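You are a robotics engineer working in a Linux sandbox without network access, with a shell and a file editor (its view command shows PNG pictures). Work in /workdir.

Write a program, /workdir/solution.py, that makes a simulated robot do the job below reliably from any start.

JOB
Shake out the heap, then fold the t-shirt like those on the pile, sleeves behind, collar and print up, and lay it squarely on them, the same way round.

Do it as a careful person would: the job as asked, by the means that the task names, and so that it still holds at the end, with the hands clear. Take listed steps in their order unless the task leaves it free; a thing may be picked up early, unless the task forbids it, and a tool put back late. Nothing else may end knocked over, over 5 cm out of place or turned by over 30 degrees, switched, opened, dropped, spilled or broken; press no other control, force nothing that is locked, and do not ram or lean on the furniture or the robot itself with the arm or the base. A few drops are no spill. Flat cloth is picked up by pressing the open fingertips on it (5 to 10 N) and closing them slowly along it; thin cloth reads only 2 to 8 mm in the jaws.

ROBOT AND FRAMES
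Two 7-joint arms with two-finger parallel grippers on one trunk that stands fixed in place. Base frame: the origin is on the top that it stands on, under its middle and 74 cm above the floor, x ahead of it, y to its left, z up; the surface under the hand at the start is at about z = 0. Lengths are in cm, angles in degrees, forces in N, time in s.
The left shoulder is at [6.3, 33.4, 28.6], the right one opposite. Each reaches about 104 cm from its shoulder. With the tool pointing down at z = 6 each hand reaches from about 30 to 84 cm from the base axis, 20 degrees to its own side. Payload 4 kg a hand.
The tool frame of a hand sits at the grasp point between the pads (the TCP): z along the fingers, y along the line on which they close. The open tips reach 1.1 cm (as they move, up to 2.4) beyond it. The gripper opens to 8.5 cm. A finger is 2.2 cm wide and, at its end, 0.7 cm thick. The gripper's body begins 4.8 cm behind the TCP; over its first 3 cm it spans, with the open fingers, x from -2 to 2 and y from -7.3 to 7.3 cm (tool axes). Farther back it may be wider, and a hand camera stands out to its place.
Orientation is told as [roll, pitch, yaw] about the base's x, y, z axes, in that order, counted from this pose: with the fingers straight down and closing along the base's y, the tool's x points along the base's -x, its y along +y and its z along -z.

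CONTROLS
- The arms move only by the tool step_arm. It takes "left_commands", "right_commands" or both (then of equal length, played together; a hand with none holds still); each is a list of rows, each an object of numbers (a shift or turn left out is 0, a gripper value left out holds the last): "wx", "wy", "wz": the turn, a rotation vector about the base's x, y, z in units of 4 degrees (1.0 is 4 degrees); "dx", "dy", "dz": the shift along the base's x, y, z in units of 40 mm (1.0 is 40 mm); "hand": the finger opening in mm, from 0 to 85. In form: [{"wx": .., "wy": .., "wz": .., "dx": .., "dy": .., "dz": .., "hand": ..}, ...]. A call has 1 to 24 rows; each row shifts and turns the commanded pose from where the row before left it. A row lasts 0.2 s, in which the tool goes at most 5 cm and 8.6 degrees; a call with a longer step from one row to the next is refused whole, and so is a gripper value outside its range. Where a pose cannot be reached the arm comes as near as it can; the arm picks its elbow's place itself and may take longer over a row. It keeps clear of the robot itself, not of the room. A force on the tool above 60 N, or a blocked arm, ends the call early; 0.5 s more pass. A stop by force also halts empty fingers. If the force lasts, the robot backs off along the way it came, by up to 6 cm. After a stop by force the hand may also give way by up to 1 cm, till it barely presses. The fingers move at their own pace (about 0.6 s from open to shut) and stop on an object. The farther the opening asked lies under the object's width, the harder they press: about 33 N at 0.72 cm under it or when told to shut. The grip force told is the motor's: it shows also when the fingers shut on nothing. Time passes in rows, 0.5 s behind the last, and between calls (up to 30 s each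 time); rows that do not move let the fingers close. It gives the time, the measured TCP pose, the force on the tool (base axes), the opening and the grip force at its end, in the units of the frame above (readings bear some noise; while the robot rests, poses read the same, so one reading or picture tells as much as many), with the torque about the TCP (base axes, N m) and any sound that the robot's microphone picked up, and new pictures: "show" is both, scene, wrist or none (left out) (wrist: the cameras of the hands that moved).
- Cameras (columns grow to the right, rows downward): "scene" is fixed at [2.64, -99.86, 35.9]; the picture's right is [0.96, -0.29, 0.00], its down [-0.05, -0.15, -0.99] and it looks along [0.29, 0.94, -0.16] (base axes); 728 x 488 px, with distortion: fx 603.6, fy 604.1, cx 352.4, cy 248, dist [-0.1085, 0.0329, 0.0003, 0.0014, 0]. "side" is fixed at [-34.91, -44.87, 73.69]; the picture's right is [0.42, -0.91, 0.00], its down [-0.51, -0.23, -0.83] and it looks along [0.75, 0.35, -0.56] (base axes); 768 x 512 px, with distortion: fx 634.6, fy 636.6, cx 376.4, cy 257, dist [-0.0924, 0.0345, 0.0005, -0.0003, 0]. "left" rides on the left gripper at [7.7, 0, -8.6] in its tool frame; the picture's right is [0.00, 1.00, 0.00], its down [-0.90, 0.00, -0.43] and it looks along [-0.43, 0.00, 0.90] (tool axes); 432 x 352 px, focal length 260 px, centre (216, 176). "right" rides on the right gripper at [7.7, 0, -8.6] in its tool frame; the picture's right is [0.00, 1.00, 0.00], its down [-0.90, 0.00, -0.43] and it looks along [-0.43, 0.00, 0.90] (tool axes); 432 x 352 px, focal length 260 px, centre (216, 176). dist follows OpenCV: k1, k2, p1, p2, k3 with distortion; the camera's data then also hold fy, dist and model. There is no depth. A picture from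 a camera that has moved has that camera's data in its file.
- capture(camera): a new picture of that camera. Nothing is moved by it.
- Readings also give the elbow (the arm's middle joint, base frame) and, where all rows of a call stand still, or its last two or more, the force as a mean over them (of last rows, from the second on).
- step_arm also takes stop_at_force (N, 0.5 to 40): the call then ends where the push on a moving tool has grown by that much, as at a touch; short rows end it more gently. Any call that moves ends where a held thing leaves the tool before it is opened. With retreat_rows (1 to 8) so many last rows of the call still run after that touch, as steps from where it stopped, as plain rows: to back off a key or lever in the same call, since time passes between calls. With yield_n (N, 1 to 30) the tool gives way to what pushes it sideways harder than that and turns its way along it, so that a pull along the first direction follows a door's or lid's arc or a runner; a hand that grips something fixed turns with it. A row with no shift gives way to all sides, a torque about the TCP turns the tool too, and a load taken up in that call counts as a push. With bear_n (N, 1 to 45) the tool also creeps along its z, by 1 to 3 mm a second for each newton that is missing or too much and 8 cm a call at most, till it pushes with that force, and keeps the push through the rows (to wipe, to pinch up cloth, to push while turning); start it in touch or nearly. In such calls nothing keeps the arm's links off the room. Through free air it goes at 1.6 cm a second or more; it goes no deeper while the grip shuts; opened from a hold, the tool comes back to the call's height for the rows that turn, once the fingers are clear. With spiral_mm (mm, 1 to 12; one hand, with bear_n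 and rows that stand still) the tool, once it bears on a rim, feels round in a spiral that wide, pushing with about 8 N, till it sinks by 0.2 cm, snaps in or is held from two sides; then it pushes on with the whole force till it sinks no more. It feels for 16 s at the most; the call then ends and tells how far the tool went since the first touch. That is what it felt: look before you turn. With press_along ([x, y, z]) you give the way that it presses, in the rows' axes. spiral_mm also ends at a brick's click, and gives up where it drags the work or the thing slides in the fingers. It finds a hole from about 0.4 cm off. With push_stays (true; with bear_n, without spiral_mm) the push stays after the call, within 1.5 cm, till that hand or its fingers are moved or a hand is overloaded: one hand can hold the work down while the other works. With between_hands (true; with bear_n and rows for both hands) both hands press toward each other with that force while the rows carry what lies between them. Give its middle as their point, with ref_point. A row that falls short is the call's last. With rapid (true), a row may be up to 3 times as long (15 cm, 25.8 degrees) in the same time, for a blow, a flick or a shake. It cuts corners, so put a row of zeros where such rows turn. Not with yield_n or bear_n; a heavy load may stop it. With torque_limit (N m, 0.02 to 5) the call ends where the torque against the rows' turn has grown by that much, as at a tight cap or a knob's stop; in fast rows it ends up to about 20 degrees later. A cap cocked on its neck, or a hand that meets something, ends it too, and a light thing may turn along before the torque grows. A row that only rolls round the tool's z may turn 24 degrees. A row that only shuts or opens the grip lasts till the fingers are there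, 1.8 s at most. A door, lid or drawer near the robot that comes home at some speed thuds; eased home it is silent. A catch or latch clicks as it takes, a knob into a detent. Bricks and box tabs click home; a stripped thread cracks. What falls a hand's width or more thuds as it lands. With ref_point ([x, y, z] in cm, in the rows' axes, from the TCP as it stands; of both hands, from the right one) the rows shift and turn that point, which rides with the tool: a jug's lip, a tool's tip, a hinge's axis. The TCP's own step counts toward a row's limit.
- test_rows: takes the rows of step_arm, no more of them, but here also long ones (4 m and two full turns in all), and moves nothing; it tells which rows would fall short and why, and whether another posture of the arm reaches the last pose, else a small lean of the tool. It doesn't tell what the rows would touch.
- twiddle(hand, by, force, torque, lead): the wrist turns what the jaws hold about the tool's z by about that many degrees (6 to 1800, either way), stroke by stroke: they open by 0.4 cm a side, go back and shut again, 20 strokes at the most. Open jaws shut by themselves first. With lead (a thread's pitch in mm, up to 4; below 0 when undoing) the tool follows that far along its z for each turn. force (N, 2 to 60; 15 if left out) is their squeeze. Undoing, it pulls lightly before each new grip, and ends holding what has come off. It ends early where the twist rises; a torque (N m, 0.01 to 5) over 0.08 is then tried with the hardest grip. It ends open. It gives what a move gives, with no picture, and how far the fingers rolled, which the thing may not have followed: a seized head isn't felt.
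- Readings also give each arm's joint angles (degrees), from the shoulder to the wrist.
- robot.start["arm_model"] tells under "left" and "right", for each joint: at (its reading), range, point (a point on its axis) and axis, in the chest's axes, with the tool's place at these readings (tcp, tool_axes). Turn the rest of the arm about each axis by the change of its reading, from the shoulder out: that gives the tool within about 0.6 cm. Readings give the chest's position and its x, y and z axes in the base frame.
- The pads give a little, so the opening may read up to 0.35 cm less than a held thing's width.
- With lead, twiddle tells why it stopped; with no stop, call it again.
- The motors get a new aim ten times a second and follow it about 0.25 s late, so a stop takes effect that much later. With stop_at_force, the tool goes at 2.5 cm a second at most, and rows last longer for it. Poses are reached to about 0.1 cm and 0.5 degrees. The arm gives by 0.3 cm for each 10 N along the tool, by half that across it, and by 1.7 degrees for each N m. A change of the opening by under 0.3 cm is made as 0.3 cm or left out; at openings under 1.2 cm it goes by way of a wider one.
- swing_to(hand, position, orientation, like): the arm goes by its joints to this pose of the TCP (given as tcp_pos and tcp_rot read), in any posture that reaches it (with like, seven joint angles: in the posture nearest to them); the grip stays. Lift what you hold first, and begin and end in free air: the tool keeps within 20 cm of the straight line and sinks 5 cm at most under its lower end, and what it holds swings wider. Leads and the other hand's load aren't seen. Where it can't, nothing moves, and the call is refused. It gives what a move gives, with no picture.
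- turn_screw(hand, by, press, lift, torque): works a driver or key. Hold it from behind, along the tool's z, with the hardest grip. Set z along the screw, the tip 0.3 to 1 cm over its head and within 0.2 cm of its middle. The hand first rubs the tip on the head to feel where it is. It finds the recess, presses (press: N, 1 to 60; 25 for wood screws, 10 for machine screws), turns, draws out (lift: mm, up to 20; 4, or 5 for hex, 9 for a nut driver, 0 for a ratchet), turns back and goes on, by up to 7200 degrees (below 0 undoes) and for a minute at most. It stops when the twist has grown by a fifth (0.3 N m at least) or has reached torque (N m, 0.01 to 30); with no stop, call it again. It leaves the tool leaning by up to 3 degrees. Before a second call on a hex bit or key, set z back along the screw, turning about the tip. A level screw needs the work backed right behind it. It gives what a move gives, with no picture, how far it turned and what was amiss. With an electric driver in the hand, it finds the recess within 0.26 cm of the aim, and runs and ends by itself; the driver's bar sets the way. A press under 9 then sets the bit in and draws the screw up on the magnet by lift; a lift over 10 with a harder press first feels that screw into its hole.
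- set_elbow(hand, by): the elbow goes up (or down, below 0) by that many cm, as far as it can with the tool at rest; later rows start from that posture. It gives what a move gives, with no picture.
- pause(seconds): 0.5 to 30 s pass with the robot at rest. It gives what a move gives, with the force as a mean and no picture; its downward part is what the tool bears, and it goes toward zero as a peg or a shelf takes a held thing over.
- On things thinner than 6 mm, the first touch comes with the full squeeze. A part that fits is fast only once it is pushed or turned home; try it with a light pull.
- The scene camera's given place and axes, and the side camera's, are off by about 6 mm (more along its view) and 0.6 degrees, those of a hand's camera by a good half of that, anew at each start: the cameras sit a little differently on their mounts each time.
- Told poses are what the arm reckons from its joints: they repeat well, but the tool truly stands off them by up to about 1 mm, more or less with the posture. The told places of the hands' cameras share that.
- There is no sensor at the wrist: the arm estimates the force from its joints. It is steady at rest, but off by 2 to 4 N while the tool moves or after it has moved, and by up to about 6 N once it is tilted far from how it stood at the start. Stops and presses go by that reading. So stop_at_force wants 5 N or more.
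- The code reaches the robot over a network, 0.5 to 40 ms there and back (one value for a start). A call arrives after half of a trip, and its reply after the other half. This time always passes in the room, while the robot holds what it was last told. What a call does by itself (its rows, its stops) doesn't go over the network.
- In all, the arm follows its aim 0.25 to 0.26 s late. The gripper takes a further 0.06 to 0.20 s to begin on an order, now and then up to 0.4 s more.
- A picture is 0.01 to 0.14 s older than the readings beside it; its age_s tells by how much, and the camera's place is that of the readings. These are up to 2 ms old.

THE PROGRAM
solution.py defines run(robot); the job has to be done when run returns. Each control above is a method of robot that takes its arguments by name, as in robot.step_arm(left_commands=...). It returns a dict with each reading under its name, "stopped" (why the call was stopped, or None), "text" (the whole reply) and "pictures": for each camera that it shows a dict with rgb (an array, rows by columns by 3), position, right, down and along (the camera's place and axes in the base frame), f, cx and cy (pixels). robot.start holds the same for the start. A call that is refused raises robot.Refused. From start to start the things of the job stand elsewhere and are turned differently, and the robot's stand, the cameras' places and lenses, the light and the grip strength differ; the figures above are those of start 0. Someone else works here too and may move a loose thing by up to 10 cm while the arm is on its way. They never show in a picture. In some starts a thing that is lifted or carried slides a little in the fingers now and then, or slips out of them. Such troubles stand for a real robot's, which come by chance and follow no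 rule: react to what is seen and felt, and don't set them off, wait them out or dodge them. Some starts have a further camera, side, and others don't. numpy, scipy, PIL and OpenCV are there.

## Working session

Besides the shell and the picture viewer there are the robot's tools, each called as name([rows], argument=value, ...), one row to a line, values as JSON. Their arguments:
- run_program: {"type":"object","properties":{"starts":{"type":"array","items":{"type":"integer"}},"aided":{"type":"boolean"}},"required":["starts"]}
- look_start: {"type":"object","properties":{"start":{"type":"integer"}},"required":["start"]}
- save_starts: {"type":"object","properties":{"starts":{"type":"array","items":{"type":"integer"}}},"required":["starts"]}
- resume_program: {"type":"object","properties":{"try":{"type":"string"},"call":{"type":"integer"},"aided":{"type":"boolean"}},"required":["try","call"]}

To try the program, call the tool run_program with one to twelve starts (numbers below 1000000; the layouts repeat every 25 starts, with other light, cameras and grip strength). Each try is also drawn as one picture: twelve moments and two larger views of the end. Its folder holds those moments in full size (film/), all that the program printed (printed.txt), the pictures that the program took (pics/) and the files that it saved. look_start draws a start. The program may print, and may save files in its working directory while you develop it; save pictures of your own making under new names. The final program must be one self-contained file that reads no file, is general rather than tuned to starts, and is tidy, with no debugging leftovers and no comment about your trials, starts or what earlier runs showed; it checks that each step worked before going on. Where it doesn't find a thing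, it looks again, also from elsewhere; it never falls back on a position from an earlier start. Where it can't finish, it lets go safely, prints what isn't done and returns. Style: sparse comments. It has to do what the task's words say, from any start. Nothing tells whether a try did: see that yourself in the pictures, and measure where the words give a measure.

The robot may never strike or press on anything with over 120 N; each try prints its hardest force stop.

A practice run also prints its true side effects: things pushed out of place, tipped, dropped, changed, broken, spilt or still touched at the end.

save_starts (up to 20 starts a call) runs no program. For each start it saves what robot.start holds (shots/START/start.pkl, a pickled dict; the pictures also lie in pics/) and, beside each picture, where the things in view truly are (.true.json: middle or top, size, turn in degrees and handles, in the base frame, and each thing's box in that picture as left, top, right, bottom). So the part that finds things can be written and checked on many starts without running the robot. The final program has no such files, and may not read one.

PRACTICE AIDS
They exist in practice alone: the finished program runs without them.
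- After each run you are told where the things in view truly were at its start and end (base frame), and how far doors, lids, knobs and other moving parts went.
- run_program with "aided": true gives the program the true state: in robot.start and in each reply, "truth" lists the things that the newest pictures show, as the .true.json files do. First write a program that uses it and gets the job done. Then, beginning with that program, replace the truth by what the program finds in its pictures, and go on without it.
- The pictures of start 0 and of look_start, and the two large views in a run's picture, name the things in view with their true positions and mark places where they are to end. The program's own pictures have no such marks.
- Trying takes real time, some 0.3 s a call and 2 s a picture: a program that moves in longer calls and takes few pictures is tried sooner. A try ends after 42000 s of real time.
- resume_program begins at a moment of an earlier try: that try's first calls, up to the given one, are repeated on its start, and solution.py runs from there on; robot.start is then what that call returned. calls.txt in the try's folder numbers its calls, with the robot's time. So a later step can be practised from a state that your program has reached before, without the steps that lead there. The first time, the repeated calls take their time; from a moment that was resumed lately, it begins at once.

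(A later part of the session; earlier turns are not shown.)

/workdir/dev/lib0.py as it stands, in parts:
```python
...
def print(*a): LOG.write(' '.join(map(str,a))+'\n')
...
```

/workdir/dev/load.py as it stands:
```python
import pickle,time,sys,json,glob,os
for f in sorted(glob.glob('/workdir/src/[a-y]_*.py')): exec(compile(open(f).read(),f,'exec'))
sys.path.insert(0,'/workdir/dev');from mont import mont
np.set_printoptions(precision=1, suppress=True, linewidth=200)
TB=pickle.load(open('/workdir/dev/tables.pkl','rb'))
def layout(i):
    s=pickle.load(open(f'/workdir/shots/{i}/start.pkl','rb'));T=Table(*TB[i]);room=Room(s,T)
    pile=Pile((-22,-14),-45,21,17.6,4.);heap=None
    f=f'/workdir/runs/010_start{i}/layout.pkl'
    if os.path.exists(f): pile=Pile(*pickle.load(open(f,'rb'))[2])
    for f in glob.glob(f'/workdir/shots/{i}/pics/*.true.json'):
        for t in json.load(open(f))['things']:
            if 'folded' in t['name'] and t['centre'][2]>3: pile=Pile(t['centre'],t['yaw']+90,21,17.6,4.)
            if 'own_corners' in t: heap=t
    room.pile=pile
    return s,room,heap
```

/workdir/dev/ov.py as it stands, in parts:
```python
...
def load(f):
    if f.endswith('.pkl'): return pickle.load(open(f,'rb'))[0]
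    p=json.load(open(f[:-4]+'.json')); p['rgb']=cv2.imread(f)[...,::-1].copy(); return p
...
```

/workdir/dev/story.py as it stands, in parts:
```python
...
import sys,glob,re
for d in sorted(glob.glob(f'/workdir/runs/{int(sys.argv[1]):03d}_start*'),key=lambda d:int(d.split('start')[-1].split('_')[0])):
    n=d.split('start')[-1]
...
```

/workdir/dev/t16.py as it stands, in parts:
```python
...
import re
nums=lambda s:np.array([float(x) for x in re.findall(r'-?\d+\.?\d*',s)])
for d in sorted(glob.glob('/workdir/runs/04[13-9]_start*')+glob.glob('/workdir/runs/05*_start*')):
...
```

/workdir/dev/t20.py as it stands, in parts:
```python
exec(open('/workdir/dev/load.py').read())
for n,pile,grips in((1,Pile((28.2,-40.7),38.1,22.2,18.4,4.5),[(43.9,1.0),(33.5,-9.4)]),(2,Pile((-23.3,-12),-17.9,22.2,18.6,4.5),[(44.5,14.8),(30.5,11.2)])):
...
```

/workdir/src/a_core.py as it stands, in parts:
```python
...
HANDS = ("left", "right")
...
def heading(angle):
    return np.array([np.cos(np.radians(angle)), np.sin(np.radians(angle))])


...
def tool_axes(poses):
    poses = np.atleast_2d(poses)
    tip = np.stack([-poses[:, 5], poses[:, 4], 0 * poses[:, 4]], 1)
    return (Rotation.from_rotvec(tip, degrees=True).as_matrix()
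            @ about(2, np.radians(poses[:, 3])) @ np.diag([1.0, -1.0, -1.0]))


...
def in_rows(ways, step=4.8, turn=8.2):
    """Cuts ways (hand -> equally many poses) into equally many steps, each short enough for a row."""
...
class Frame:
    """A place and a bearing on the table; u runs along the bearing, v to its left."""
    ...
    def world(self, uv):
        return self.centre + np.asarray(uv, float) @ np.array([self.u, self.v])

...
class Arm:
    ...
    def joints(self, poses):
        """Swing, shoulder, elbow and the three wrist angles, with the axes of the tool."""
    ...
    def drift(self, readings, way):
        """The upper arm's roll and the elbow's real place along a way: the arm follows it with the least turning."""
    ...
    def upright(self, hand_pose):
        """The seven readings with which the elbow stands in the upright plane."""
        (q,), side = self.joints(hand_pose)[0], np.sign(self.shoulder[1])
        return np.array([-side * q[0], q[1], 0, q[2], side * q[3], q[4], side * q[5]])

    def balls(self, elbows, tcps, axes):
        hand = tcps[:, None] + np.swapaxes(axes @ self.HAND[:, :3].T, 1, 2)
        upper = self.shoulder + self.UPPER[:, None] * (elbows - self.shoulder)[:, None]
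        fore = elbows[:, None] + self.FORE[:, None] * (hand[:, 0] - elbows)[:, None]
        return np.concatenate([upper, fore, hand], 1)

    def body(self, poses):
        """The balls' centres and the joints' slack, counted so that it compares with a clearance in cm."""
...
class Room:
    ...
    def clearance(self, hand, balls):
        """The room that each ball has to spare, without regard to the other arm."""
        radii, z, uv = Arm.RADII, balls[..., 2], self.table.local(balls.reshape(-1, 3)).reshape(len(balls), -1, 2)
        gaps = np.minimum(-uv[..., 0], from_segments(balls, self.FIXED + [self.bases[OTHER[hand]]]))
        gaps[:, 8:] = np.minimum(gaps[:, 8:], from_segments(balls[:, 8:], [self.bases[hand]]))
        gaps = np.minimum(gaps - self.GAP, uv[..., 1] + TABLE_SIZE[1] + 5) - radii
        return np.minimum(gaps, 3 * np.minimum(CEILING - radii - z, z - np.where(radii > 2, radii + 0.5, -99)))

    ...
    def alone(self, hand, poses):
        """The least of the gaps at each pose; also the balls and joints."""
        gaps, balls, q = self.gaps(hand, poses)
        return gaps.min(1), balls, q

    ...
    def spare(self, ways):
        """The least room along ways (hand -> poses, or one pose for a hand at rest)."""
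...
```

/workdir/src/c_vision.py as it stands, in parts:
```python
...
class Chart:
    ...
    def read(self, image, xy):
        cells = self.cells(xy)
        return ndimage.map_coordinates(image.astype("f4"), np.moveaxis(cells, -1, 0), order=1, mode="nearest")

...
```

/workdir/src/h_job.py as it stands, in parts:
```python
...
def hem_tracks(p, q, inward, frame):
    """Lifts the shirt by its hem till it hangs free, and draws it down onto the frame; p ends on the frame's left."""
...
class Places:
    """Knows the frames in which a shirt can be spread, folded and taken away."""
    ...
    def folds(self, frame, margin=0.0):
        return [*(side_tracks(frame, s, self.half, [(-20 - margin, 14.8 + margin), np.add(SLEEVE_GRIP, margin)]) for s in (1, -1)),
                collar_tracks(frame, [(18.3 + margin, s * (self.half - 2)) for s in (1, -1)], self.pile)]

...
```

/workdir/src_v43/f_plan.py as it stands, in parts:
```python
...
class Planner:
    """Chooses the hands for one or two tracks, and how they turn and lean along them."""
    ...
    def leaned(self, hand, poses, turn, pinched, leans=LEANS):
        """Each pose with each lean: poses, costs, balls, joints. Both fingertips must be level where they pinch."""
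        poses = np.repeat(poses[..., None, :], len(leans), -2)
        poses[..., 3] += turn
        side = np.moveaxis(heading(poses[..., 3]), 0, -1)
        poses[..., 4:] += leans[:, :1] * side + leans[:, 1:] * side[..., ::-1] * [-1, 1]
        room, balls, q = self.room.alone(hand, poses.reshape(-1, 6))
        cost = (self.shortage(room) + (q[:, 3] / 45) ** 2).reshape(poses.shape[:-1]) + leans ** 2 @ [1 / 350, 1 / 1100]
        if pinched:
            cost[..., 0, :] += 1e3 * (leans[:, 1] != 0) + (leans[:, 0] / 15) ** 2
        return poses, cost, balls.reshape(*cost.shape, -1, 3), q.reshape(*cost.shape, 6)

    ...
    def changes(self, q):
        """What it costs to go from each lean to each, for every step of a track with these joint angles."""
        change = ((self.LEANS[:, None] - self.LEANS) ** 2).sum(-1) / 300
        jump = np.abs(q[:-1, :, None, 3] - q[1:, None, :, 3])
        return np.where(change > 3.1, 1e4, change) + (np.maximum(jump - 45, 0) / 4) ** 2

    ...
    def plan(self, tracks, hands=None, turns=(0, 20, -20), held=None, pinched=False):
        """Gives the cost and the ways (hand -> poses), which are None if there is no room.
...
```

```bash
cd /workdir; python3 dev/story.py 44 | cut -c1-900; python3 dev/t16.py 044 | cut -c1-220; cat dev/endv.py; python3 dev/endv.py 44 800,801,802,809,810,812,813,814,815,817,820,822
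```

```text
800 |0:A304 F37,-9,240 tips |1:A964/s4 F37,-9,240 hem |2:A1459 S[] side1 |3:A1045 S[1] side-1 |4:A725 S[-1,1] half |5:A349/s39 stack w0.72/0.57 |6:A390/s40 stack w0.76/0.65 over [-0.  0.1 0.2 1.5] shift [ 0.3 -1.5 3.3]  NEAT True
801 |0:A311 F34,-6,165 tips |1:A890/s14 F40,-6,135 hem |2:A1379 S[] side1 |3:A1076 S[1] side-1 |4:A680 S[-1,1] half |5:A338/s36 stack w0.76/0.53 over [0.8 1.8 0.2 0. ] shift [1.2 1.6 3.4]  NEAT True
802 |0:A300 draw |1:A414 F37,12,105 tips |2:A932/s11 F37,15,105 hem |3:A1389 S[] side1 |4:A1062 S[1] side-1 |5:A704 S[-1,1] half |6:A364/s38 stack stack w0.76/0.64 over [ 0.8 0.3 -0.1 0.9] shift [ 1.3 -0.6 3.5]  NEAT True
809 |0:A296 draw |1:A380 F37,12,120 tips |2:A857 F37,12,120 tips |3:A962 F37,12,120 hem |4:A1382 S[] side1 |5:A1073 S[1] side-1 |6:A704 S[-1,1] half |7:A358/s36 stack w0.68/0.68 over [0.7 0. 0. 1.3] shift [ 1.6 -0.7 3.5]  NEAT True
810 |0:A302 F37,-9,150 tips |1:A974/s30 F37,-9,150 hem |2:A1349 S[] side1 |3:A974 F37,-9,150 tips |4:A793 F37,-9,150 hem |5:A1139/s41 F37,-9,150 tips |6:A1035/s32 F40,-9,135 hem |7:A1424 S[] side1 |8:A1115 S[1] side-1 |9:A703 S[-1,1] half |10:A382/s39 stack w0.44/0.68 !left hand holds too little cloth |11:A370/s37 stack w0.68/0.72 |12:A399/s38 stack w0.8/0.88 over [0.1 0. 0.6 0.5] shift [0. 0.7 4. ]  NEAT True
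812 |0:A294 draw |1:A424 F37,12,120 tips |2:A989 F37,12,120 hem |3:A1370 S[] side1 |4:A1009 S[1] side-1 |5:A680 S[-1,1] half |6:A358/s41 stack stack stack w0.49/0.51 !left hand holds too little cloth |7:A366/s40 stack w0.68/0.43 !right hand holds too little cloth |8:A366/s38 stack stack stack w0.81/0.51 over [ 0.5 0.4 -0.1 -0.1] shift [1.5 0.4 4.6]  NEAT True
813 |0:A306 F31,3,285 tips |1:A955 F31,3,285 hem |2:A1411 S[] side1 |3:A1046 S[1] side-1 |4:A747 S[-1,1] half !right hand holds too little cloth |5:A704 S[-1,1] half |6:A385/s37 stack w0.77/0.66 over [0.5 0.3 1.2 1.5] shift [ 1.3 -0.4 3.3]  NEAT True
814 |0:A297 F37,-9,240 tips |1:A944/s12 F37,-9,240 hem |2:A1389 S[] side1 |3:A1101 S[1] side-1 |4:A719 S[-1,1] half |5:A365/s36 stack w0.84/0.73 over [ 0.  0.7 -0.1 1.2] shift [ 0.6 -0.3 3.9]  NEAT True
815 |0:A300 F34,-9,255 tips |1:A915/s13 F34,-9,255 hem |2:A1367 S[] side1 |3:A1051 S[1] side-1 |4:A688 S[-1,1] half |5:A355/s35 stack w0.65/0.89 over [0.2 0.7 0.5 0.8] shift [1.1 0.1 2.9]  NEAT True
817 |0:A294 F31,-6,255 tips |1:A952/s15 F37,-15,255 hem |2:A1367 S[] side1 |3:A1001 S[1] side-1 |4:A662 S[-1,1] half |5:A327/s38 stack w0.7/0.85 over [-0.1 0.3 0.2 -0.1] shift [ 0.3 -0.5 3.8]  NEAT True
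820 |0:A292 draw |1:A444 F34,9,120 hem |2:A867 F31,6,285 hem |3:A1443/s38 S[] F34,9,120 hem |4:A1382 S[] side1 |5:A1005 S[1] side-1 |6:A677 S[-1,1] half [#160 stop] !stopped in row 1 (right hand): arm was blocked (upper arm on |7:A355/s48 stack stack stack stack stack stack stack stack stack stack w0.64/0.59 over [-0.1 -0.1 0.4 0.1] shift [-0.3 -0.5 3.3]  NEAT True
822 |0:A303 draw |1:A415 F34,9,120 tips |2:A923/s24 F34,9,120 hem |3:A1410 S[] side1 |4:A1082 S[1] side-1 |5:A660 S[-1,1] half |6:A358/s39 stack w0.71/0.82 over [-0.2 0.5 0.8 0. ] shift [0.5 0.8 4.1]  NEAT True
044 800 pa   10 edge w 17.3 mid -0.3 skew  +0 len 21.9 gu -8.8 | over [-0.   0.1  0.2  1.5] sun [ 0.3 -1.5] | true u -10.6 8.9 v -9.3 9.0 neck [ 8.6 -1.9]
044 801 pa   39 edge w 15.9 mid -0.0 skew  +0 len 21.0 gu -9.5 | over [0.8 1.8 0.2 0. ] sun [1.2 1.6] | true u -11.3 9.2 v -8.3 9.6 neck [10.1  0.3]
044 802 pa  -21 edge w 16.6 mid +0.2 skew  +0 len 22.2 gu -9.5 | over [ 0.8  0.3 -0.1  0.9] sun [ 1.3 -0.6] | true u -10.5 9.5 v -8.4 8.7 neck [10.7 -1.4]
044 809 pa  -44 edge w 16.5 mid +0.0 skew  +0 len 22.4 gu -9.8 | over [0.7 0.  0.  1.3] sun [ 1.6 -0.7] | true u -10.9 10.1 v -9.2 8.1 neck [10.1 -0.1]
044 810 pa   52 edge w 16.6 mid +0.3 skew  +1 len 22.8 gu -8.6 | over [0.1 0.  0.6 0.5] sun [0.  0.7] | true u -11.4 8.2 v -8.5 8.1 neck [9.5 1.2]
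044 812 pa  -58 edge w 16.1 mid -0.1 skew  +1 len 22.0 gu -8.6 | over [ 0.5  0.4 -0.1 -0.1] sun [1.5 0.4] | true u -10.2 10.4 v -7.7 8.6 neck [10.8  1.1]
044 813 pa   44 edge w 17.7 mid -0.1 skew  +1 len 22.7 gu -10.2 | over [0.5 0.3 1.2 1.5] sun [ 1.3 -0.4] | true u -12.0 9.9 v -9.0 9.1 neck [10.5 -0.8]
044 814 pa   14 edge w 16.8 mid -0.4 skew  +2 len 21.8 gu -9.2 | over [ 0.   0.7 -0.1  1.2] sun [ 0.6 -0.3] | true u -10.7 8.9 v -9.7 7.9 neck [ 9.  -0.3]
044 815 pa   47 edge w 16.3 mid -0.1 skew  +0 len 22.6 gu -9.6 | over [0.2 0.7 0.5 0.8] sun [1.1 0.1] | true u -11.5 8.9 v -9.0 8.7 neck [ 9.4 -1. ]
044 817 pa   20 edge w 16.5 mid -0.6 skew  +0 len 20.3 gu -9.3 | over [-0.1  0.3  0.2 -0.1] sun [ 0.3 -0.5] | true u -11.6 7.8 v -8.1 8.6 neck [8.5 0.1]
044 820 pa  -66 edge w 16.7 mid +0.2 skew  -3 len 21.9 gu -9.1 | over [-0.1 -0.1  0.4  0.1] sun [-0.3 -0.5] | true u -11.1 9.6 v -7.8 8.7 neck [ 8.7 -1.9]
044 822 pa  -13 edge w 15.2 mid -0.0 skew  +1 len 22.7 gu -10.0 | over [-0.2  0.5  0.8  0. ] sun [0.5 0.8] | true u -11.1 9.0 v -8.2 8.5 neck [9.1 0.4]
# endv.py RUN starts [letter]: crops of the slanted end views
exec(open('/workdir/dev/sheet.py').read().split("if __name__")[0])
a=sys.argv;ims=[];L=a[3] if len(a)>3 else 'e'
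for n in a[2].split(','):
    d=f'/workdir/runs/{int(a[1]):03d}_start{n}'
    for k in '012':
        if not os.path.exists(f'{d}/look_{L}{k}.pkl'): continue
        i,t,c=pickle.load(open(f'{d}/look_{L}{k}.pkl','rb'));pic=getview(d,i)[0]
        p=at(c,6);u,v=project(pic,p);kk=pic['f']*17/rays(pic,p)[2]
        M=np.array([[kk/130,0,u-kk],[0,kk/130,v-kk]],'f4')
        im=cv2.warpAffine(pic['rgb'][...,::-1],M,(260,260),flags=cv2.WARP_INVERSE_MAP|cv2.INTER_CUBIC)
        im=np.clip(im*(205/max(np.percentile(im,97),1)),0,255).astype('u1')
        cv2.putText(im,f'{n}:{L}{k}',(2,13),0,.45,(0,0,255),1);ims.append(im)
mont(ims,'/workdir/dev/a.png',6,260)
```

View /workdir/dev/a.png

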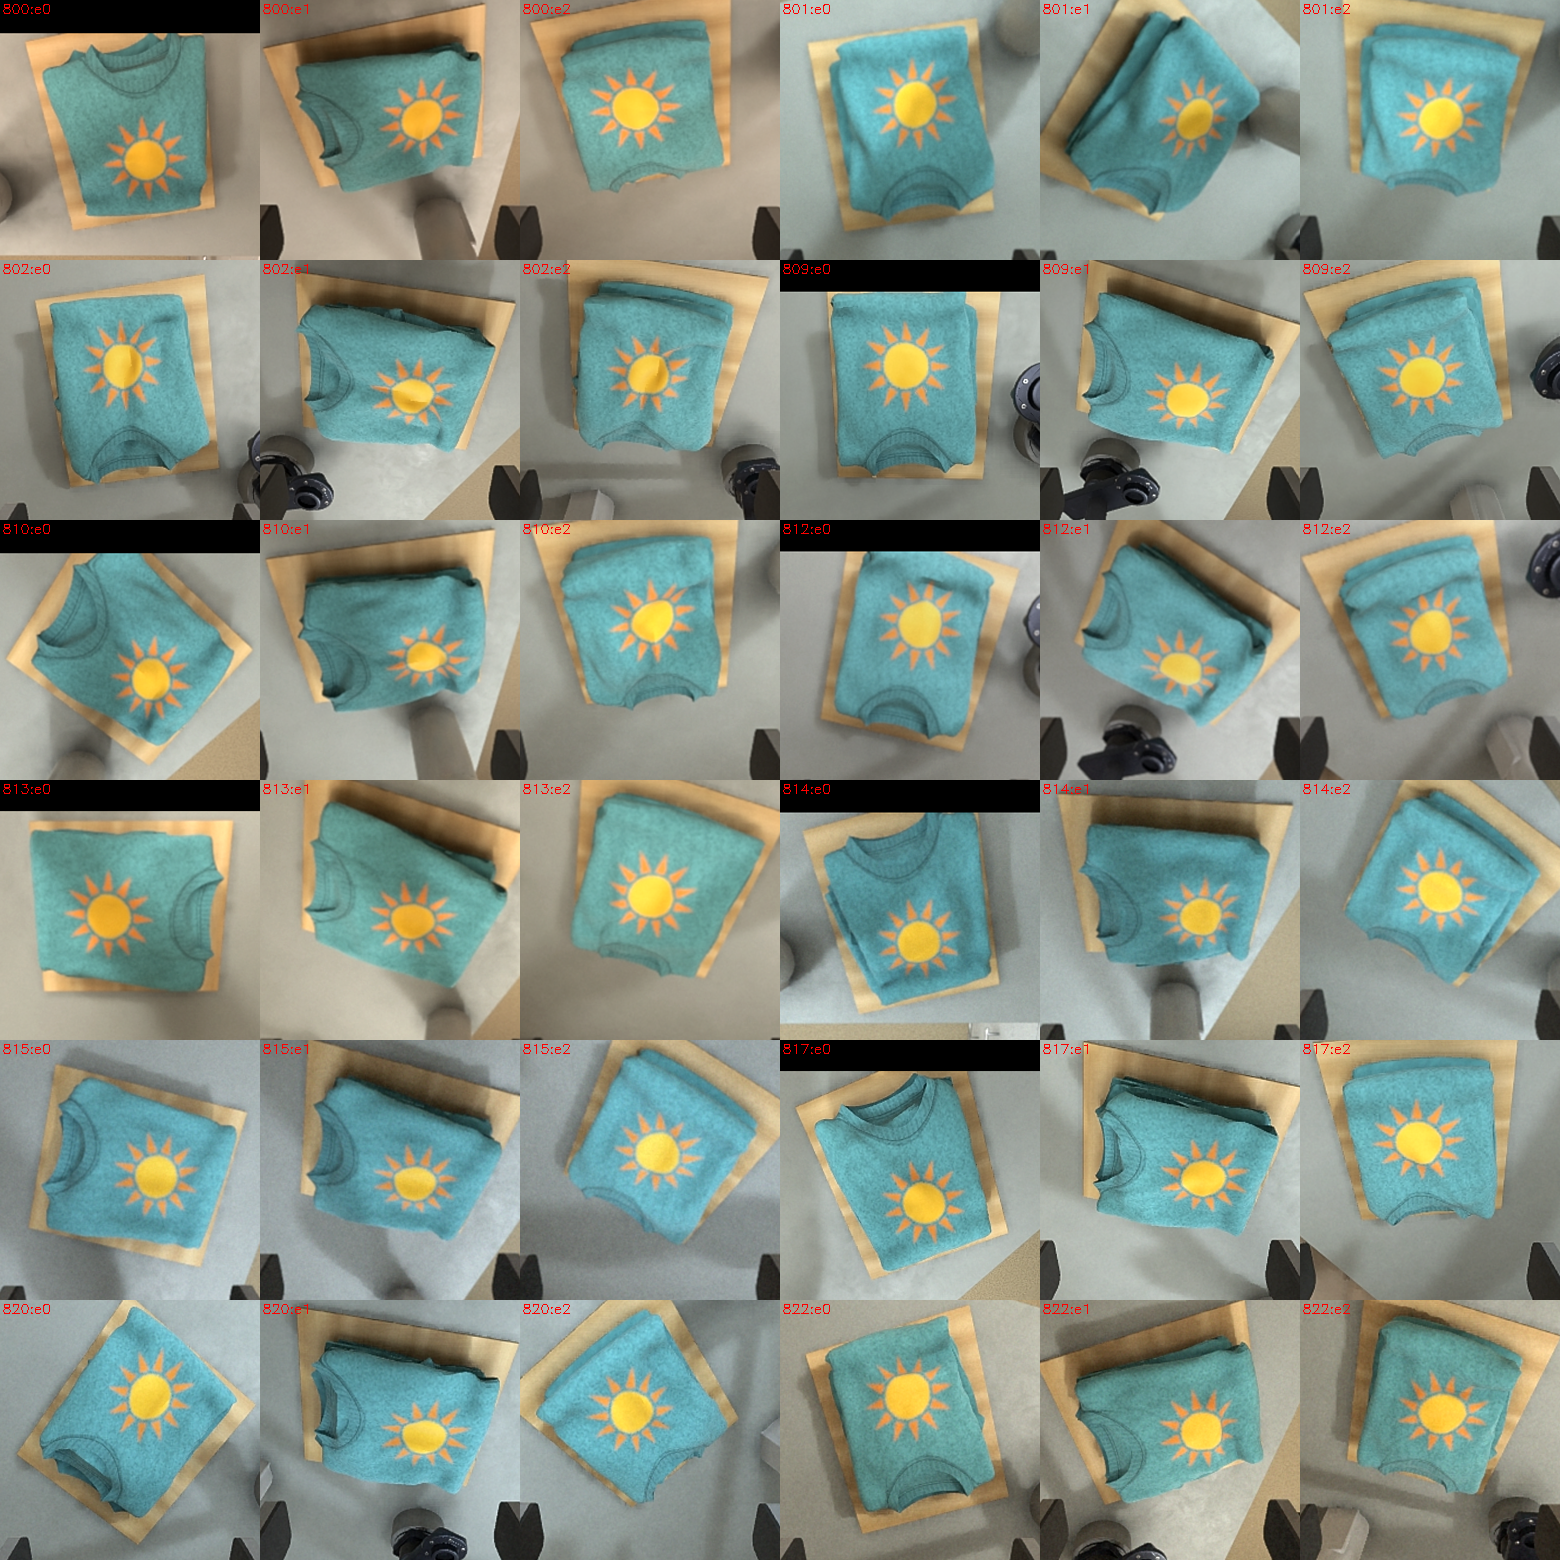

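```bash
cd /workdir && grep -h "^END" runs/044_start800/log.txt | head -1 | cut -c1-900; python3 - <<'E'
import json,glob
for f in glob.glob('shots/0/pics/*right.true.json')+glob.glob('shots/0/pics/*scene.true.json'):
    for t in json.load(open(f))['things']: print(t)
E
for d in runs/044_*; do grep -h "^END" $d/log.txt | head -1 | grep -o "'size[^]]*]" ; done; grep -n "#15[5-9]\|#16[0-6]\|TROUBLE" runs/044_start820/log.txt | cut -c1-420
```

```text
END 53 {'name': 'rumpled teal t-shirt', 'centre': [14.6, -57.8, 6.1], 'corners': [[5.9, -66.8, 6.0], [26.5, -65.7, 5.7], [22.5, -45.9, 5.5], [4.5, -50.5, 6.1]], 'top_z': 8.4, 'own_corners': [[22.3, -54.4, 5.6], [22.1, -57.0, 7.2], [18.8, -64.0, 6.4], [18.8, -53.8, 5.6]], 'lies_open': 0.26, 'neck': [24.5, -57.2, 4.8]}
{'name': 'rumpled teal t-shirt', 'centre': [24.1, -11.3, 3.2], 'corners': [[29.0, -23.0, 0.8], [34.1, -15.6, 0.2], [16.9, -1.4, 0.3], [13.9, -6.3, 0.4]], 'top_z': 11.1, 'own_corners': [[16.2, -11.8, 0.1], [23.4, -10.9, 0.1], [29.1, -21.1, 0.1], [18.5, -3.6, 0.1]], 'lies_open': 0.21, 'neck': [32.5, -13.5, 0.5], 'box': [379, 0, 432, 50]}
{'name': 'folded teal t-shirt', 'centre': [15.7, -56.9, 3.6], 'size': [18.9, 22.9, 2.1], 'yaw': -79.0, 'tilt': 0, 'foot_top_z': [2.6, 4.7]}
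{'name': 'rumpled teal t-shirt', 'centre': [24.1, -11.3, 3.2], 'corners': [[29.0, -23.0, 0.8], [34.1, -15.6, 0.2], [16.9, -1.4, 0.3], [13.9, -6.3, 0.4]], 'top_z': 11.1, 'own_corners': [[16.2, -11.8, 0.1], [23.4, -10.9, 0.1], [29.1, -21.1, 0.1], [18.5, -3.6, 0.1]], 'lies_open': 0.21, 'neck': [32.5, -13.5, 0.5], 'box': [254, 313, 391, 409]}
{'name': 'folded teal t-shirt', 'centre': [15.7, -56.9, 3.6], 'size': [18.9, 22.9, 2.1], 'yaw': -79.0, 'tilt': 0, 'foot_top_z': [2.6, 4.7], 'box': [247, 470, 442, 508]}
178:#155 [2816s t=342.9] swing_to/7 carry>raise_elbow>swing  r [25.5, 14.6, 15.6] F[-1.1, -0.7, -1.5] w0.29/28.5 q[72, 28, 0, 102, 12, 36, -55]
179:#156 [2872s t=345.3] step_arm/9 turn_over>turn_over>carry  l [49.4, -4.7, 11.0] F[-2.6, 1.2, 0.6] w0.29/29.5 q[28, 46, -5, 78, -19, 56, -46] | r [37.8, -11.1, 11.0] F[0.1, -0.4, -2.6] w0.29/28.9 q[-7, 27, -32, 130, -25, 14, 28]
180:#157 [2907s t=346.6] set_elbow/0 turn_over>carry>raise_elbow  r [37.8, -11.2, 11.0] F[0.5, -0.3, -3.1] w0.29/28.4 q[2, 25, -21, 130, -42, 18, 44]
181:#158 [2929s t=347.4] step_arm/1 turn_over>turn_over>carry  l [49.9, -5.8, 7.7] F[-0.6, 0.6, 0.8] w0.29/29.4 q[29, 50, -4, 77, -19, 54, -46] | r [38.3, -12.3, 7.8] F[0.3, -0.4, -2.6] w0.29/28.7 q[-5, 32, -27, 131, -44, 10, 52]
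182:#159 [2964s t=348.7] set_elbow/0 turn_over>carry>raise_elbow  r [38.3, -12.3, 7.7] F[0.8, 0.4, -1.8] w0.29/28.8 q[2, 30, -18, 132, -61, 14, 67]
183:#160 [3005s t=350.3] step_arm/1 turn_over>turn_over>carry stopped in row 1 (right hand): the arm was blocked (upper arm on something outside); the commanded pose is now the measured one l [50.1, -6.6, 4.7] F[-1.2, -0.4, 0.7] w0.29/30.5 q[30, 54, -4, 75, -19, 52, -47] | r [38.7, -12.0, 5.6] F[-1.0, -0.8, -2.4] w0.29/28.1 q[-7, 37, -30, 132, -57, 5, 69]
184:#161 [3028s t=351.3] pause/0 turn_over>carry>settle  
185:TROUBLE stopped in row 1 (right hand): the arm was blocked (upper arm on something outside); the commanded pose is now the measured one < follow<carry<turn_over<turn_over<fold_collar<fold
186:#162 [3046s t=352.3] pause/0 run>let_go>settle  
187:#163 [3067s t=353.4] step_arm/1 run>run>let_go  l [50.2, -6.6, 4.6] F[-0.6, -0.1, 1.6] w3.48/0.0 q[30, 54, -4, 75, -19, 52, -47] | r [38.7, -12.0, 5.7] F[0.5, -0.9, -1.9] w3.48/0.1 q[-7, 37, -30, 131, -56, 6, 69]
188:#164 [3088s t=354.7] step_arm/3 run>run>let_go  l [50.2, -6.6, 14.3] F[-1.1, -1.3, 0.4] w3.48/0.0 q[31, 46, -3, 70, -18, 64, -51] | r [38.6, -12.1, 15.2] F[-0.2, -0.3, -2.6] w3.48/0.1 q[7, 18, -10, 127, -41, 30, 48]
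189:#165 [3096s t=359.2] step_arm/15 look_from>bring>travel  l [25.2, 52.0, 29.9] F[-1.9, 1.1, 1.6] w8.47/0.0 q[-22, -5, 21, 112, 2, 72, -2]
190:#166 [3098s t=361.7] swing_to/7 travel>raise_elbow>swing  l [25.2, 52.0, 29.9] F[-1.4, 1.8, 0.9] w8.47/0.1 q[-37, -4, 7, 112, 1, 72, -1]
```

```bash
cd /workdir && cat > dev/t21.py <<'E'
exec(open('/workdir/dev/load.py').read())
# planned wrist bends and rolls of all moves in a run
for d in sorted(glob.glob(f'/workdir/runs/{int(sys.argv[1]):03d}_start*')):
    n=int(d.split('start')[-1]);st,room,_=layout(n%25);o=[]
    for f in sorted(glob.glob(d+'/move_*.pkl'),key=lambda f:int(f.split('_')[-1][:-4])):
        m,ways=pickle.load(open(f,'rb'));w=in_rows(ways)
        o.append(m.replace('side ','s')+':'+'/'.join('%d'%room.arms[h].joints(w[h])[0][:,4].min() for h in HANDS if h in w))
        if len(sys.argv)>2 and n==int(sys.argv[2]) and m=='half':
            for h in HANDS: print(h);print(np.c_[ways[h],room.arms[h].joints(ways[h])[0],room.alone(h,ways[h])[0]])
    print(n,*o)
E
python3 dev/t21.py 44 820; grep -h "TABLE" runs/044_start820/log.txt;  grep -n "^MOVE stack\|test_rows\|TROUBLE\|^PILE" runs/044_start820/log.txt runs/044_start800/log.txt runs/044_start812/log.txt| cut -c1-200 | sed 's/runs.044_start//'
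```

```text
800 tips:25/8 hem:17/39 s1:19/17 s-1:20/26 half:14/28 stack:9/48 stack:32/46
801 tips:20/31 hem:28/18 s1:25/24 s-1:28/26 half:19/40 stack:47/8
802 draw:46 tips:16/31 hem:35/19 s1:29/19 s-1:11/22 half:54/14 stack:50/20
809 draw:28 tips:24/28 tips:26/38 hem:40/20 s1:21/19 s-1:16/19 half:28/14 stack:46/11
810 tips:16/6 hem:11/15 s1:23/26 tips:16/36 hem:33/27 tips:16/28 hem:11/16 s1:29/24 s-1:28/28 half:25/33 stack:41/6 stack:42/7 stack:24/52
812 draw:27 tips:11/38 hem:42/20 s1:20/21 s-1:17/20 half:51/30 stack:51/13 stack:48/10 stack:43/15
813 tips:18/28 hem:27/16 s1:17/11 s-1:33/16 half:40/12 half:40/12 stack:19/50
814 tips:23/19 hem:18/40 s1:20/14 s-1:19/25 half:20/49 stack:15/48
815 tips:44/33 hem:10/16 s1:18/15 s-1:14/21 half:11/44 stack:15/45
817 tips:15/27 hem:14/35 s1:23/12 s-1:20/33 half:16/51 stack:20/42
left
[[ 33.7  28.6   2.7 385.2  13.6   6.4  -1.6  36.5 125.  -12.5  32.6 -15.4  11.1]
 [ 34.9  26.2  10.3 385.2  27.7  11.6  -1.1  36.  108.1 -12.9  64.3 -17.7  18.8]
 [ 37.9  19.8  16.1 385.2  22.9  21.8  -2.7  30.7 104.4 -23.8  69.7 -14.6  21.7]
 [ 42.1  10.9  18.6 385.2  25.   17.3 -15.   35.7  88.1 -23.2  78.1 -30.9  19.1]
 [ 46.2   2.1  17.  385.2  27.1  12.8 -24.2  47.3  67.7 -22.4  86.  -43.6  11.1]
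 [ 49.3  -4.4  11.9 385.2   8.7  16.6 -30.8  44.6  78.9 -22.4  57.5 -43.7   8.7]
 [ 50.4  -6.8   4.5 385.2   9.3  15.4 -32.6  53.7  74.7 -22.7  53.3 -43.8   6.1]]
right
[[ 21.3  23.9   2.7 385.2 -27.1 -12.8  88.5  50.5  94.8 -55.3  32.9 110.4   1.4]
 [ 22.5  21.4  10.3 385.2 -13.   -7.6  79.3  40.5  89.9 -17.4  40.9  66.4   4.6]
 [ 25.7  14.6  16.1 385.2 -11.4 -10.9  72.   27.8 101.5 -12.3  37.4  55.7  11.7]
 [ 30.1   5.3  18.6 385.2  -9.3 -15.4  57.6  16.7 114.8   0.8  30.4  31.7   9.4]
 [ 34.5  -4.1  17.  385.2  -7.2 -20.   36.7  13.7 124.8  27.   26.  -11.3   7.6]
 [ 37.7 -10.9  11.9 385.2  -5.6 -23.3  19.   21.4 130.   54.3  24.9 -55.4   6.8]
 [ 38.9 -13.4   4.5 385.2  -5.1 -24.5  12.7  34.7 132.4  85.1  22.7 -95.    3.6]]
820 draw:39 hem:25/13 hem:17/22 hem:18/14 s1:25/15 s-1:16/16 half:32/22 stack:38/14
822 draw:37 tips:25/21 hem:33/15 s1:22/15 s-1:19/13 half:46/28 stack:34/7
TABLE [80.3  4.5] -44.0
820/log.txt:19:PILE [-19.7 -16.7] [-67.5  22.4  18.4   4. ]
820/log.txt:185:TROUBLE stopped in row 1 (right hand): the arm was blocked (upper arm on something outside); the commanded pose is now the measured one < follow<carry<turn_over<turn_over
820/log.txt:209:PILE [-19.7 -16.7] [-66.5  21.8  18.    4.9]
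820/log.txt:228:MOVE stack {'l': ([44.6, 8.3, 2.6, 19.4], [-15.6, -7.3, 17.2]), 'r': ([31.0, 3.3, 2.7, -159.7], [-29.4, -11.6, 17.6])}
820/log.txt:229:#201 test_rows  step>stack>can_follow
820/log.txt:234:MOVE stack {'l': ([44.6, 8.3, 2.6, 19.4], [-15.6, -7.3, 17.3]), 'r': ([31.0, 3.3, 2.7, -159.7], [-29.4, -11.6, 17.7])}
820/log.txt:235:#206 test_rows  step>stack>can_follow
820/log.txt:240:MOVE stack {'l': ([44.6, 8.3, 2.6, 19.2], [-15.5, -7.3, 17.2]), 'r': ([31.0, 3.3, 2.7, -159.7], [-29.4, -11.5, 17.6])}
820/log.txt:241:#211 test_rows  step>stack>can_follow
820/log.txt:246:MOVE stack {'l': ([44.6, 8.3, 2.6, 19.4], [-15.6, -7.3, 17.3]), 'r': ([31.0, 3.3, 2.7, -159.7], [-29.4, -11.4, 17.7])}
820/log.txt:247:#216 test_rows  step>stack>can_follow
820/log.txt:255:MOVE stack {'l': ([44.9, 8.4, 2.5, -159.9], [-15.5, -6.9, 17.3]), 'r': ([30.8, 3.2, 2.6, -159.7], [-29.8, -11.0, 17.7])}
820/log.txt:256:#224 test_rows  step>stack>can_follow
820/log.txt:261:MOVE stack {'l': ([44.9, 8.4, 2.5, -159.9], [-15.5, -6.9, 17.3]), 'r': ([30.8, 3.2, 2.6, -159.7], [-29.8, -11.0, 17.7])}
820/log.txt:262:#229 test_rows  step>stack>can_follow
820/log.txt:267:MOVE stack {'l': ([44.9, 8.4, 2.5, -159.9], [-15.5, -6.9, 17.3]), 'r': ([30.8, 3.2, 2.6, -159.7], [-29.8, -11.0, 17.7])}
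820/log.txt:268:#234 test_rows  step>stack>can_follow
820/log.txt:273:MOVE stack {'l': ([44.8, 8.4, 2.5, -159.9], [-15.5, -6.9, 17.3]), 'r': ([30.7, 3.2, 2.6, -159.4], [-29.8, -11.0, 17.7])}
820/log.txt:274:#239 test_rows  step>stack>can_follow
820/log.txt:283:MOVE stack {'l': ([44.8, 8.4, 2.5, 19.3], [-15.5, -7.3, 17.2]), 'r': ([30.6, 3.2, 2.6, 20.4], [-30.0, -11.8, 17.5])}
820/log.txt:284:#248 test_rows  step>stack>can_follow
820/log.txt:289:MOVE stack {'l': ([44.8, 8.4, 2.5, 19.4], [-15.5, -7.3, 17.2]), 'r': ([30.6, 3.2, 2.6, 20.4], [-30.0, -11.7, 17.5])}
820/log.txt:290:#253 test_rows  step>stack>can_follow
800/log.txt:27:PILE [ 15.5 -56.8] [11.7 22.2 18.5  4.3]
800/log.txt:152:PILE [ 15.5 -56.8] [11.6 22.2 18.4  4.3]
800/log.txt:178:MOVE stack {'l': ([32.1, -2.7, 2.6, 146.7], [35.7, -4.7, 12.7]), 'r': ([44.7, -10.9, 2.5, 146.6], [50.4, -1.1, 12.7])}
800/log.txt:179:#158 test_rows  step>stack>can_follow
800/log.txt:208:PILE [ 15.7 -56.9] [10.5 22.2 18.4  4.2]
800/log.txt:228:MOVE stack {'l': ([35.4, -5.5, 2.4, 11.8], [8.4, -50.6, 15.7]), 'r': ([49.9, -1.7, 2.6, 14.7], [8.5, -65.8, 17.0])}
800/log.txt:229:#204 test_rows  step>stack>can_follow
812/log.txt:18:PILE [-18.  -14.2] [-57.9  21.9  18.1   4.6]
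812/log.txt:159:PILE [-18.  -14.2] [-57.9  21.9  18.1   4.6]
812/log.txt:183:MOVE stack {'l': ([45.0, 13.4, 2.5, -148.5], [-16.4, -3.9, 16.6]), 'r': ([32.6, 5.0, 2.6, -145.4], [-29.6, -10.8, 17.1])}
812/log.txt:184:#161 test_rows  step>stack>can_follow
812/log.txt:189:MOVE stack {'l': ([45.1, 13.4, 2.5, -148.7], [-16.3, -3.9, 16.6]), 'r': ([32.6, 5.0, 2.6, -145.5], [-29.4, -10.8, 17.1])}
812/log.txt:190:#166 test_rows  step>stack>can_follow
812/log.txt:195:MOVE stack {'l': ([45.2, 13.5, 2.5, -148.6], [-16.4, -3.9, 16.6]), 'r': ([32.7, 5.1, 2.6, -145.6], [-29.3, -10.5, 17.2])}
812/log.txt:196:#171 test_rows  step>stack>can_follow
812/log.txt:199:TROUBLE the left hand holds too little cloth < check<pinch<stack
812/log.txt:225:PILE [-18.  -14.3] [-56.8  21.9  18.2   4.6]
812/log.txt:247:MOVE stack {'l': ([44.7, 12.6, 2.5, -149.0], [-16.0, -4.6, 16.7]), 'r': ([32.0, 4.7, 2.6, -147.4], [-29.2, -11.2, 17.2])}
812/log.txt:248:#218 test_rows  step>stack>can_follow
812/log.txt:251:TROUBLE the right hand holds too little cloth < check<pinch<stack
812/log.txt:277:PILE [-18.  -14.2] [-58.1  21.9  18.2   4.6]
812/log.txt:300:MOVE stack {'l': ([44.8, 13.0, 2.5, -147.0], [-15.7, -4.9, 16.7]), 'r': ([32.3, 4.7, 2.6, -145.9], [-28.9, -11.7, 17.1])}
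812/log.txt:301:#266 test_rows  step>stack>can_follow
812/log.txt:306:MOVE stack {'l': ([44.8, 13.0, 2.5, -147.2], [-15.8, -4.8, 16.8]), 'r': ([32.3, 4.7, 2.6, -145.9], [-28.9, -11.2, 17.3])}
812/log.txt:307:#271 test_rows  step>stack>can_follow
812/log.txt:314:MOVE stack {'l': ([44.5, 12.8, 2.6, 29.7], [-15.5, -5.2, 16.8]), 'r': ([32.5, 4.8, 2.6, -145.9], [-28.1, -12.0, 17.2])}
812/log.txt:315:#278 test_rows  step>stack>can_follow
```

```bash
cd /workdir && cp -r src src_v44 && cat > dev/t22.py <<'E'
exec(open('/workdir/dev/load.py').read())
import re
V=sys.argv[1];A,B,C=map(float,V.split(','))
s=open('/workdir/src_v44/f_plan.py').read()
s=s.replace("(q[:, 3] / 45) ** 2",f"(q[:, 3] / {A}) ** 2 + (np.maximum({C} - q[:, 4], 0) / 10) ** 2").replace("(np.maximum(jump - 45, 0) / 4) ** 2",f"(np.maximum(jump - 45, 0) / 4) ** 2 + (jump / {B}) ** 2")
exec(s)
rng=np.random.default_rng(1);R=[]
for n in range(25):
    st,room,_=layout(n);room.pile.length,room.pile.width=22.2,18.5
    x,y,a=[float(v) for v in re.findall(r'-?\d+\.?\d*',[l for l in open(f'/workdir/dev/fk/{n}.txt') if l.startswith('FRAME')][-1])[:3]]
    P=Places.__new__(Places);P.half,P.pile=9.25,room.pile;pl=Planner(room)
    for k in range(3):
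        F=Frame(np.add((x,y),rng.normal(0,1.5,2)),a+rng.normal(0,4));p,q=F.world([(-12,14.7),(-12,-14.7)])
        for m,tr in enumerate(P.folds(F)+[hem_tracks(p,q,F.u,F)]):
            c,w=pl.plan(tr)
            if w is None: R.append([n,m]+[np.nan]*7);continue
            lean=max(np.linalg.norm(v[0,4:]) for v in w.values());w=in_rows(w,3.5);out=[]
            for h in HANDS:
                arm=room.arms[h];rolls,el=arm.drift(arm.upright(w[h][0]),w[h]);b,_,qq=arm.body(w[h])
                out.append([rolls.max(),np.linalg.norm(el-b[:,3],axis=1).max(),-room.clearance(h,arm.balls(el,w[h][:,:3],tool_axes(w[h]))).min(),-qq[:,4].min()])
            R.append([n,m,c,lean,room.spare(w),*np.max(out,0)][:9])
R=np.array(R)
for m in range(4):
    r=R[R[:,1]==m];ok=np.isfinite(r[:,2]);r=r[ok]
    print(V,m,'none',(~ok).sum(),'cost %.0f lean0 %.1f spare %.1f'%(np.median(r[:,2]),r[:,3].mean(),r[:,4].mean()),'roll',np.percentile(r[:,5],[50,90,100]),'off',np.percentile(r[:,6],[50,90,100]),'gap',-np.percentile(r[:,7],[90,97,100]),'bend',-np.percentile(r[:,8],[50,90,100]))
E
export OPENBLAS_NUM_THREADS=1; time (python3 dev/t22.py 45,999,0 > dev/o1.txt & python3 dev/t22.py 30,15,30 > dev/o2.txt; wait); cat dev/o1.txt dev/o2.txt
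```

```text
45,999,0 0 none 1 cost 6 lean0 11.1 spare 2.8 roll [11.2 15.5 22.5] off [3.9 4.8 6.5] gap [1.1 0.6 0.3] bend [15.9 10.8  7.8]
45,999,0 1 none 0 cost 6 lean0 7.8 spare 2.1 roll [13.7 22.8 35.2] off [ 3.8  7.9 11.9] gap [ 1.5  0.2 -0. ] bend [14.9  8.8  7.2]
45,999,0 2 none 0 cost 41 lean0 22.4 spare 1.1 roll [15.3 31.9 67.7] off [ 4.3  7.9 23.4] gap [ 0.8  0.4 -0.5] bend [12.3  8.3  6.3]
45,999,0 3 none 0 cost 19 lean0 2.2 spare 1.8 roll [17.1 25.2 34.6] off [ 4.2 11.8 32. ] gap [ 1.5  0.8 -0.1] bend [16.4  9.7  6.9]
30,15,30 0 none 1 cost 10 lean0 10.9 spare 3.2 roll [ 5.2 15.2 22.6] off [2.2 4.9 6.8] gap [1.3 0.6 0.3] bend [19.9 15.8 10.9]
30,15,30 1 none 0 cost 13 lean0 9.8 spare 2.4 roll [11.1 19.5 31.9] off [ 3.7  6.8 10.6] gap [ 1.5  0.2 -0. ] bend [18.1  9.6  7.2]
30,15,30 2 none 0 cost 47 lean0 19.6 spare 1.0 roll [10.3 19.7 42.2] off [ 2.8  5.6 11.8] gap [0.8 0.2 0.1] bend [20.4  9.5  6.4]
30,15,30 3 none 0 cost 29 lean0 3.4 spare 1.9 roll [14.1 20.3 40.5] off [ 4.1  8.8 29.7] gap [1.5 0.8 0.1] bend [18.5 12.9  6.9]
real	0m37.652s
user	1m4.668s
sys	0m0.673s
```

```bash
cd /workdir && export OPENBLAS_NUM_THREADS=1; (python3 dev/t22.py 25,10,40 > dev/o1.txt & python3 dev/t22.py 30,7,30 > dev/o2.txt; wait); cat dev/o1.txt dev/o2.txt
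```

```text
25,10,40 0 none 1 cost 17 lean0 12.0 spare 3.2 roll [ 5.   9.9 17.9] off [2.1 3.7 5.8] gap [1.  0.5 0.3] bend [22.7 16.2 10.9]
25,10,40 1 none 0 cost 22 lean0 11.6 spare 2.5 roll [ 6.6 14.4 25.2] off [2.7 5.2 8.8] gap [ 1.5  0.2 -0. ] bend [23.2  9.3  6.4]
25,10,40 2 none 0 cost 55 lean0 18.4 spare 0.8 roll [ 8.2 14.8 21.9] off [2.6 4.4 6.8] gap [0.8 0.4 0.2] bend [30.3 11.9  6.6]
25,10,40 3 none 0 cost 40 lean0 11.8 spare 1.8 roll [12.  18.4 40.6] off [ 3.4  9.1 44.9] gap [ 1.3  0.3 -0.1] bend [32.9 18.6  6.9]
30,7,30 0 none 1 cost 12 lean0 10.9 spare 3.2 roll [ 5.2  9.9 16.3] off [2.2 3.9 5.3] gap [1.  0.6 0.3] bend [20.9 16.1 10.9]
30,7,30 1 none 0 cost 16 lean0 9.0 spare 2.2 roll [ 7.9 14.6 19.5] off [2.9 5.2 7. ] gap [ 1.2  0.2 -0. ] bend [18.1  8.8  6.4]
30,7,30 2 none 0 cost 53 lean0 20.2 spare 1.0 roll [ 8.1 12.3 16.7] off [2.2 3.3 4.7] gap [0.8 0.4 0.2] bend [23.   9.5  6.4]
30,7,30 3 none 0 cost 41 lean0 6.8 spare 1.6 roll [11.5 20.2 40.4] off [ 3.8  9.1 44.9] gap [1.  0.3 0.1] bend [18.7 11.   6.9]
```

```bash
cd /workdir && python3 - <<'E'
s=open('dev/t22.py').read()
s=s.replace("lean=max(np.linalg.norm(v[0,4:]) for v in w.values());","lean=max(np.linalg.norm(v[0,4:]) for v in w.values());el_=[v[-1,4:]@heading(tr[0][-1,3]-90) for v in w.values()];E.append((m,*el_));")
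s=s.replace("R=[]\n","R=[];E=[]\n").replace("'bend',","'end lean',np.percentile([e[1:] for e in E if e[0]==m],[5,25,50,75,95]),'bend',")
open('dev/t22.py','w').write(s)
E
export OPENBLAS_NUM_THREADS=1; (python3 dev/t22.py 45,999,0 > dev/o1.txt & python3 dev/t22.py 30,7,30 > dev/o2.txt; wait; python3 dev/t22.py 40,8,20 > dev/o3.txt & python3 dev/t22.py 45,7,0 > dev/o4.txt; wait); cat dev/o[1-4].txt
```

```text
45,999,0 0 none 1 cost 6 lean0 11.1 spare 2.8 roll [11.2 15.5 22.5] off [3.9 4.8 6.5] gap [1.1 0.6 0.3] end lean [-5. 10. 10. 25. 25.] bend [15.9 10.8  7.8]
45,999,0 1 none 0 cost 6 lean0 7.8 spare 2.1 roll [13.7 22.8 35.2] off [ 3.8  7.9 11.9] gap [ 1.5  0.2 -0. ] end lean [-5.  10.  10.9 25.  25. ] bend [14.9  8.8  7.2]
45,999,0 2 none 0 cost 41 lean0 22.4 spare 1.1 roll [15.3 31.9 67.7] off [ 4.3  7.9 23.4] gap [ 0.8  0.4 -0.5] end lean [-10.  -10.   -9.1   5.   35. ] bend [12.3  8.3  6.3]
45,999,0 3 none 0 cost 19 lean0 2.2 spare 1.8 roll [17.1 25.2 34.6] off [ 4.2 11.8 32. ] gap [ 1.5  0.8 -0.1] end lean [ 0.  0.  0. 15. 15.] bend [16.4  9.7  6.9]
30,7,30 0 none 1 cost 12 lean0 10.9 spare 3.2 roll [ 5.2  9.9 16.3] off [2.2 3.9 5.3] gap [1.  0.6 0.3] end lean [-5.  -5.  17.5 25.  25. ] bend [20.9 16.1 10.9]
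30,7,30 1 none 0 cost 16 lean0 9.0 spare 2.2 roll [ 7.9 14.6 19.5] off [2.9 5.2 7. ] gap [ 1.2  0.2 -0. ] end lean [-5.  10.  10.9 25.  25. ] bend [18.1  8.8  6.4]
30,7,30 2 none 0 cost 53 lean0 20.2 spare 1.0 roll [ 8.1 12.3 16.7] off [2.2 3.3 4.7] gap [0.8 0.4 0.2] end lean [-25. -10. -10.   5.  20.] bend [23.   9.5  6.4]
30,7,30 3 none 0 cost 41 lean0 6.8 spare 1.6 roll [11.5 20.2 40.4] off [ 3.8  9.1 44.9] gap [1.  0.3 0.1] end lean [-15.   0.   0.  15.  15.] bend [18.7 11.   6.9]
40,8,20 0 none 1 cost 9 lean0 10.9 spare 3.0 roll [ 5.3 10.4 23. ] off [2.2 4.1 6.9] gap [1.  0.6 0.3] end lean [-5. -5. 25. 25. 25.] bend [17.1 12.9 10.7]
40,8,20 1 none 0 cost 10 lean0 7.0 spare 2.1 roll [ 8.2 16.5 19.5] off [3.1 6.1 7. ] gap [ 1.5  0.2 -0. ] end lean [-5.  10.  10.9 25.  25. ] bend [17.1  8.3  6.4]
40,8,20 2 none 0 cost 45 lean0 20.4 spare 1.0 roll [ 8.5 13.1 17.9] off [2.2 4.1 5.5] gap [0.8 0.4 0.2] end lean [-25.  -10.  -10.    5.   28.2] bend [20.6  8.6  6.3]
40,8,20 3 none 0 cost 35 lean0 6.4 spare 1.6 roll [12.3 20.9 40.4] off [ 3.3  9.2 44.9] gap [1.3 0.3 0.1] end lean [-15.   0.   0.  15.  15.] bend [17.  10.3  6.9]
45,7,0 0 none 1 cost 10 lean0 10.9 spare 2.9 roll [ 5.6 10.4 23.4] off [2.3 4.1 6.9] gap [1.  0.6 0.3] end lean [-5. -5. 25. 25. 25.] bend [17.  12.5 10.7]
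45,7,0 1 none 0 cost 11 lean0 7.0 spare 2.1 roll [ 8.6 16.5 19.5] off [3.2 6.1 7. ] gap [ 1.5  0.2 -0. ] end lean [-5.  10.  10.9 25.  25. ] bend [17.1  8.3  6.4]
45,7,0 2 none 0 cost 45 lean0 20.2 spare 1.0 roll [ 8.5 12.6 18.2] off [2.2 4.2 5.5] gap [0.8 0.4 0.2] end lean [-25. -10. -10.   5.  20.] bend [21.8  9.2  6.3]
45,7,0 3 none 0 cost 36 lean0 6.8 spare 1.5 roll [11.9 20.2 40.4] off [ 3.7  8.8 29. ] gap [0.9 0.3 0.1] end lean [-15.   0.   0.  15.  15.] bend [17.   9.6  6.9]
```

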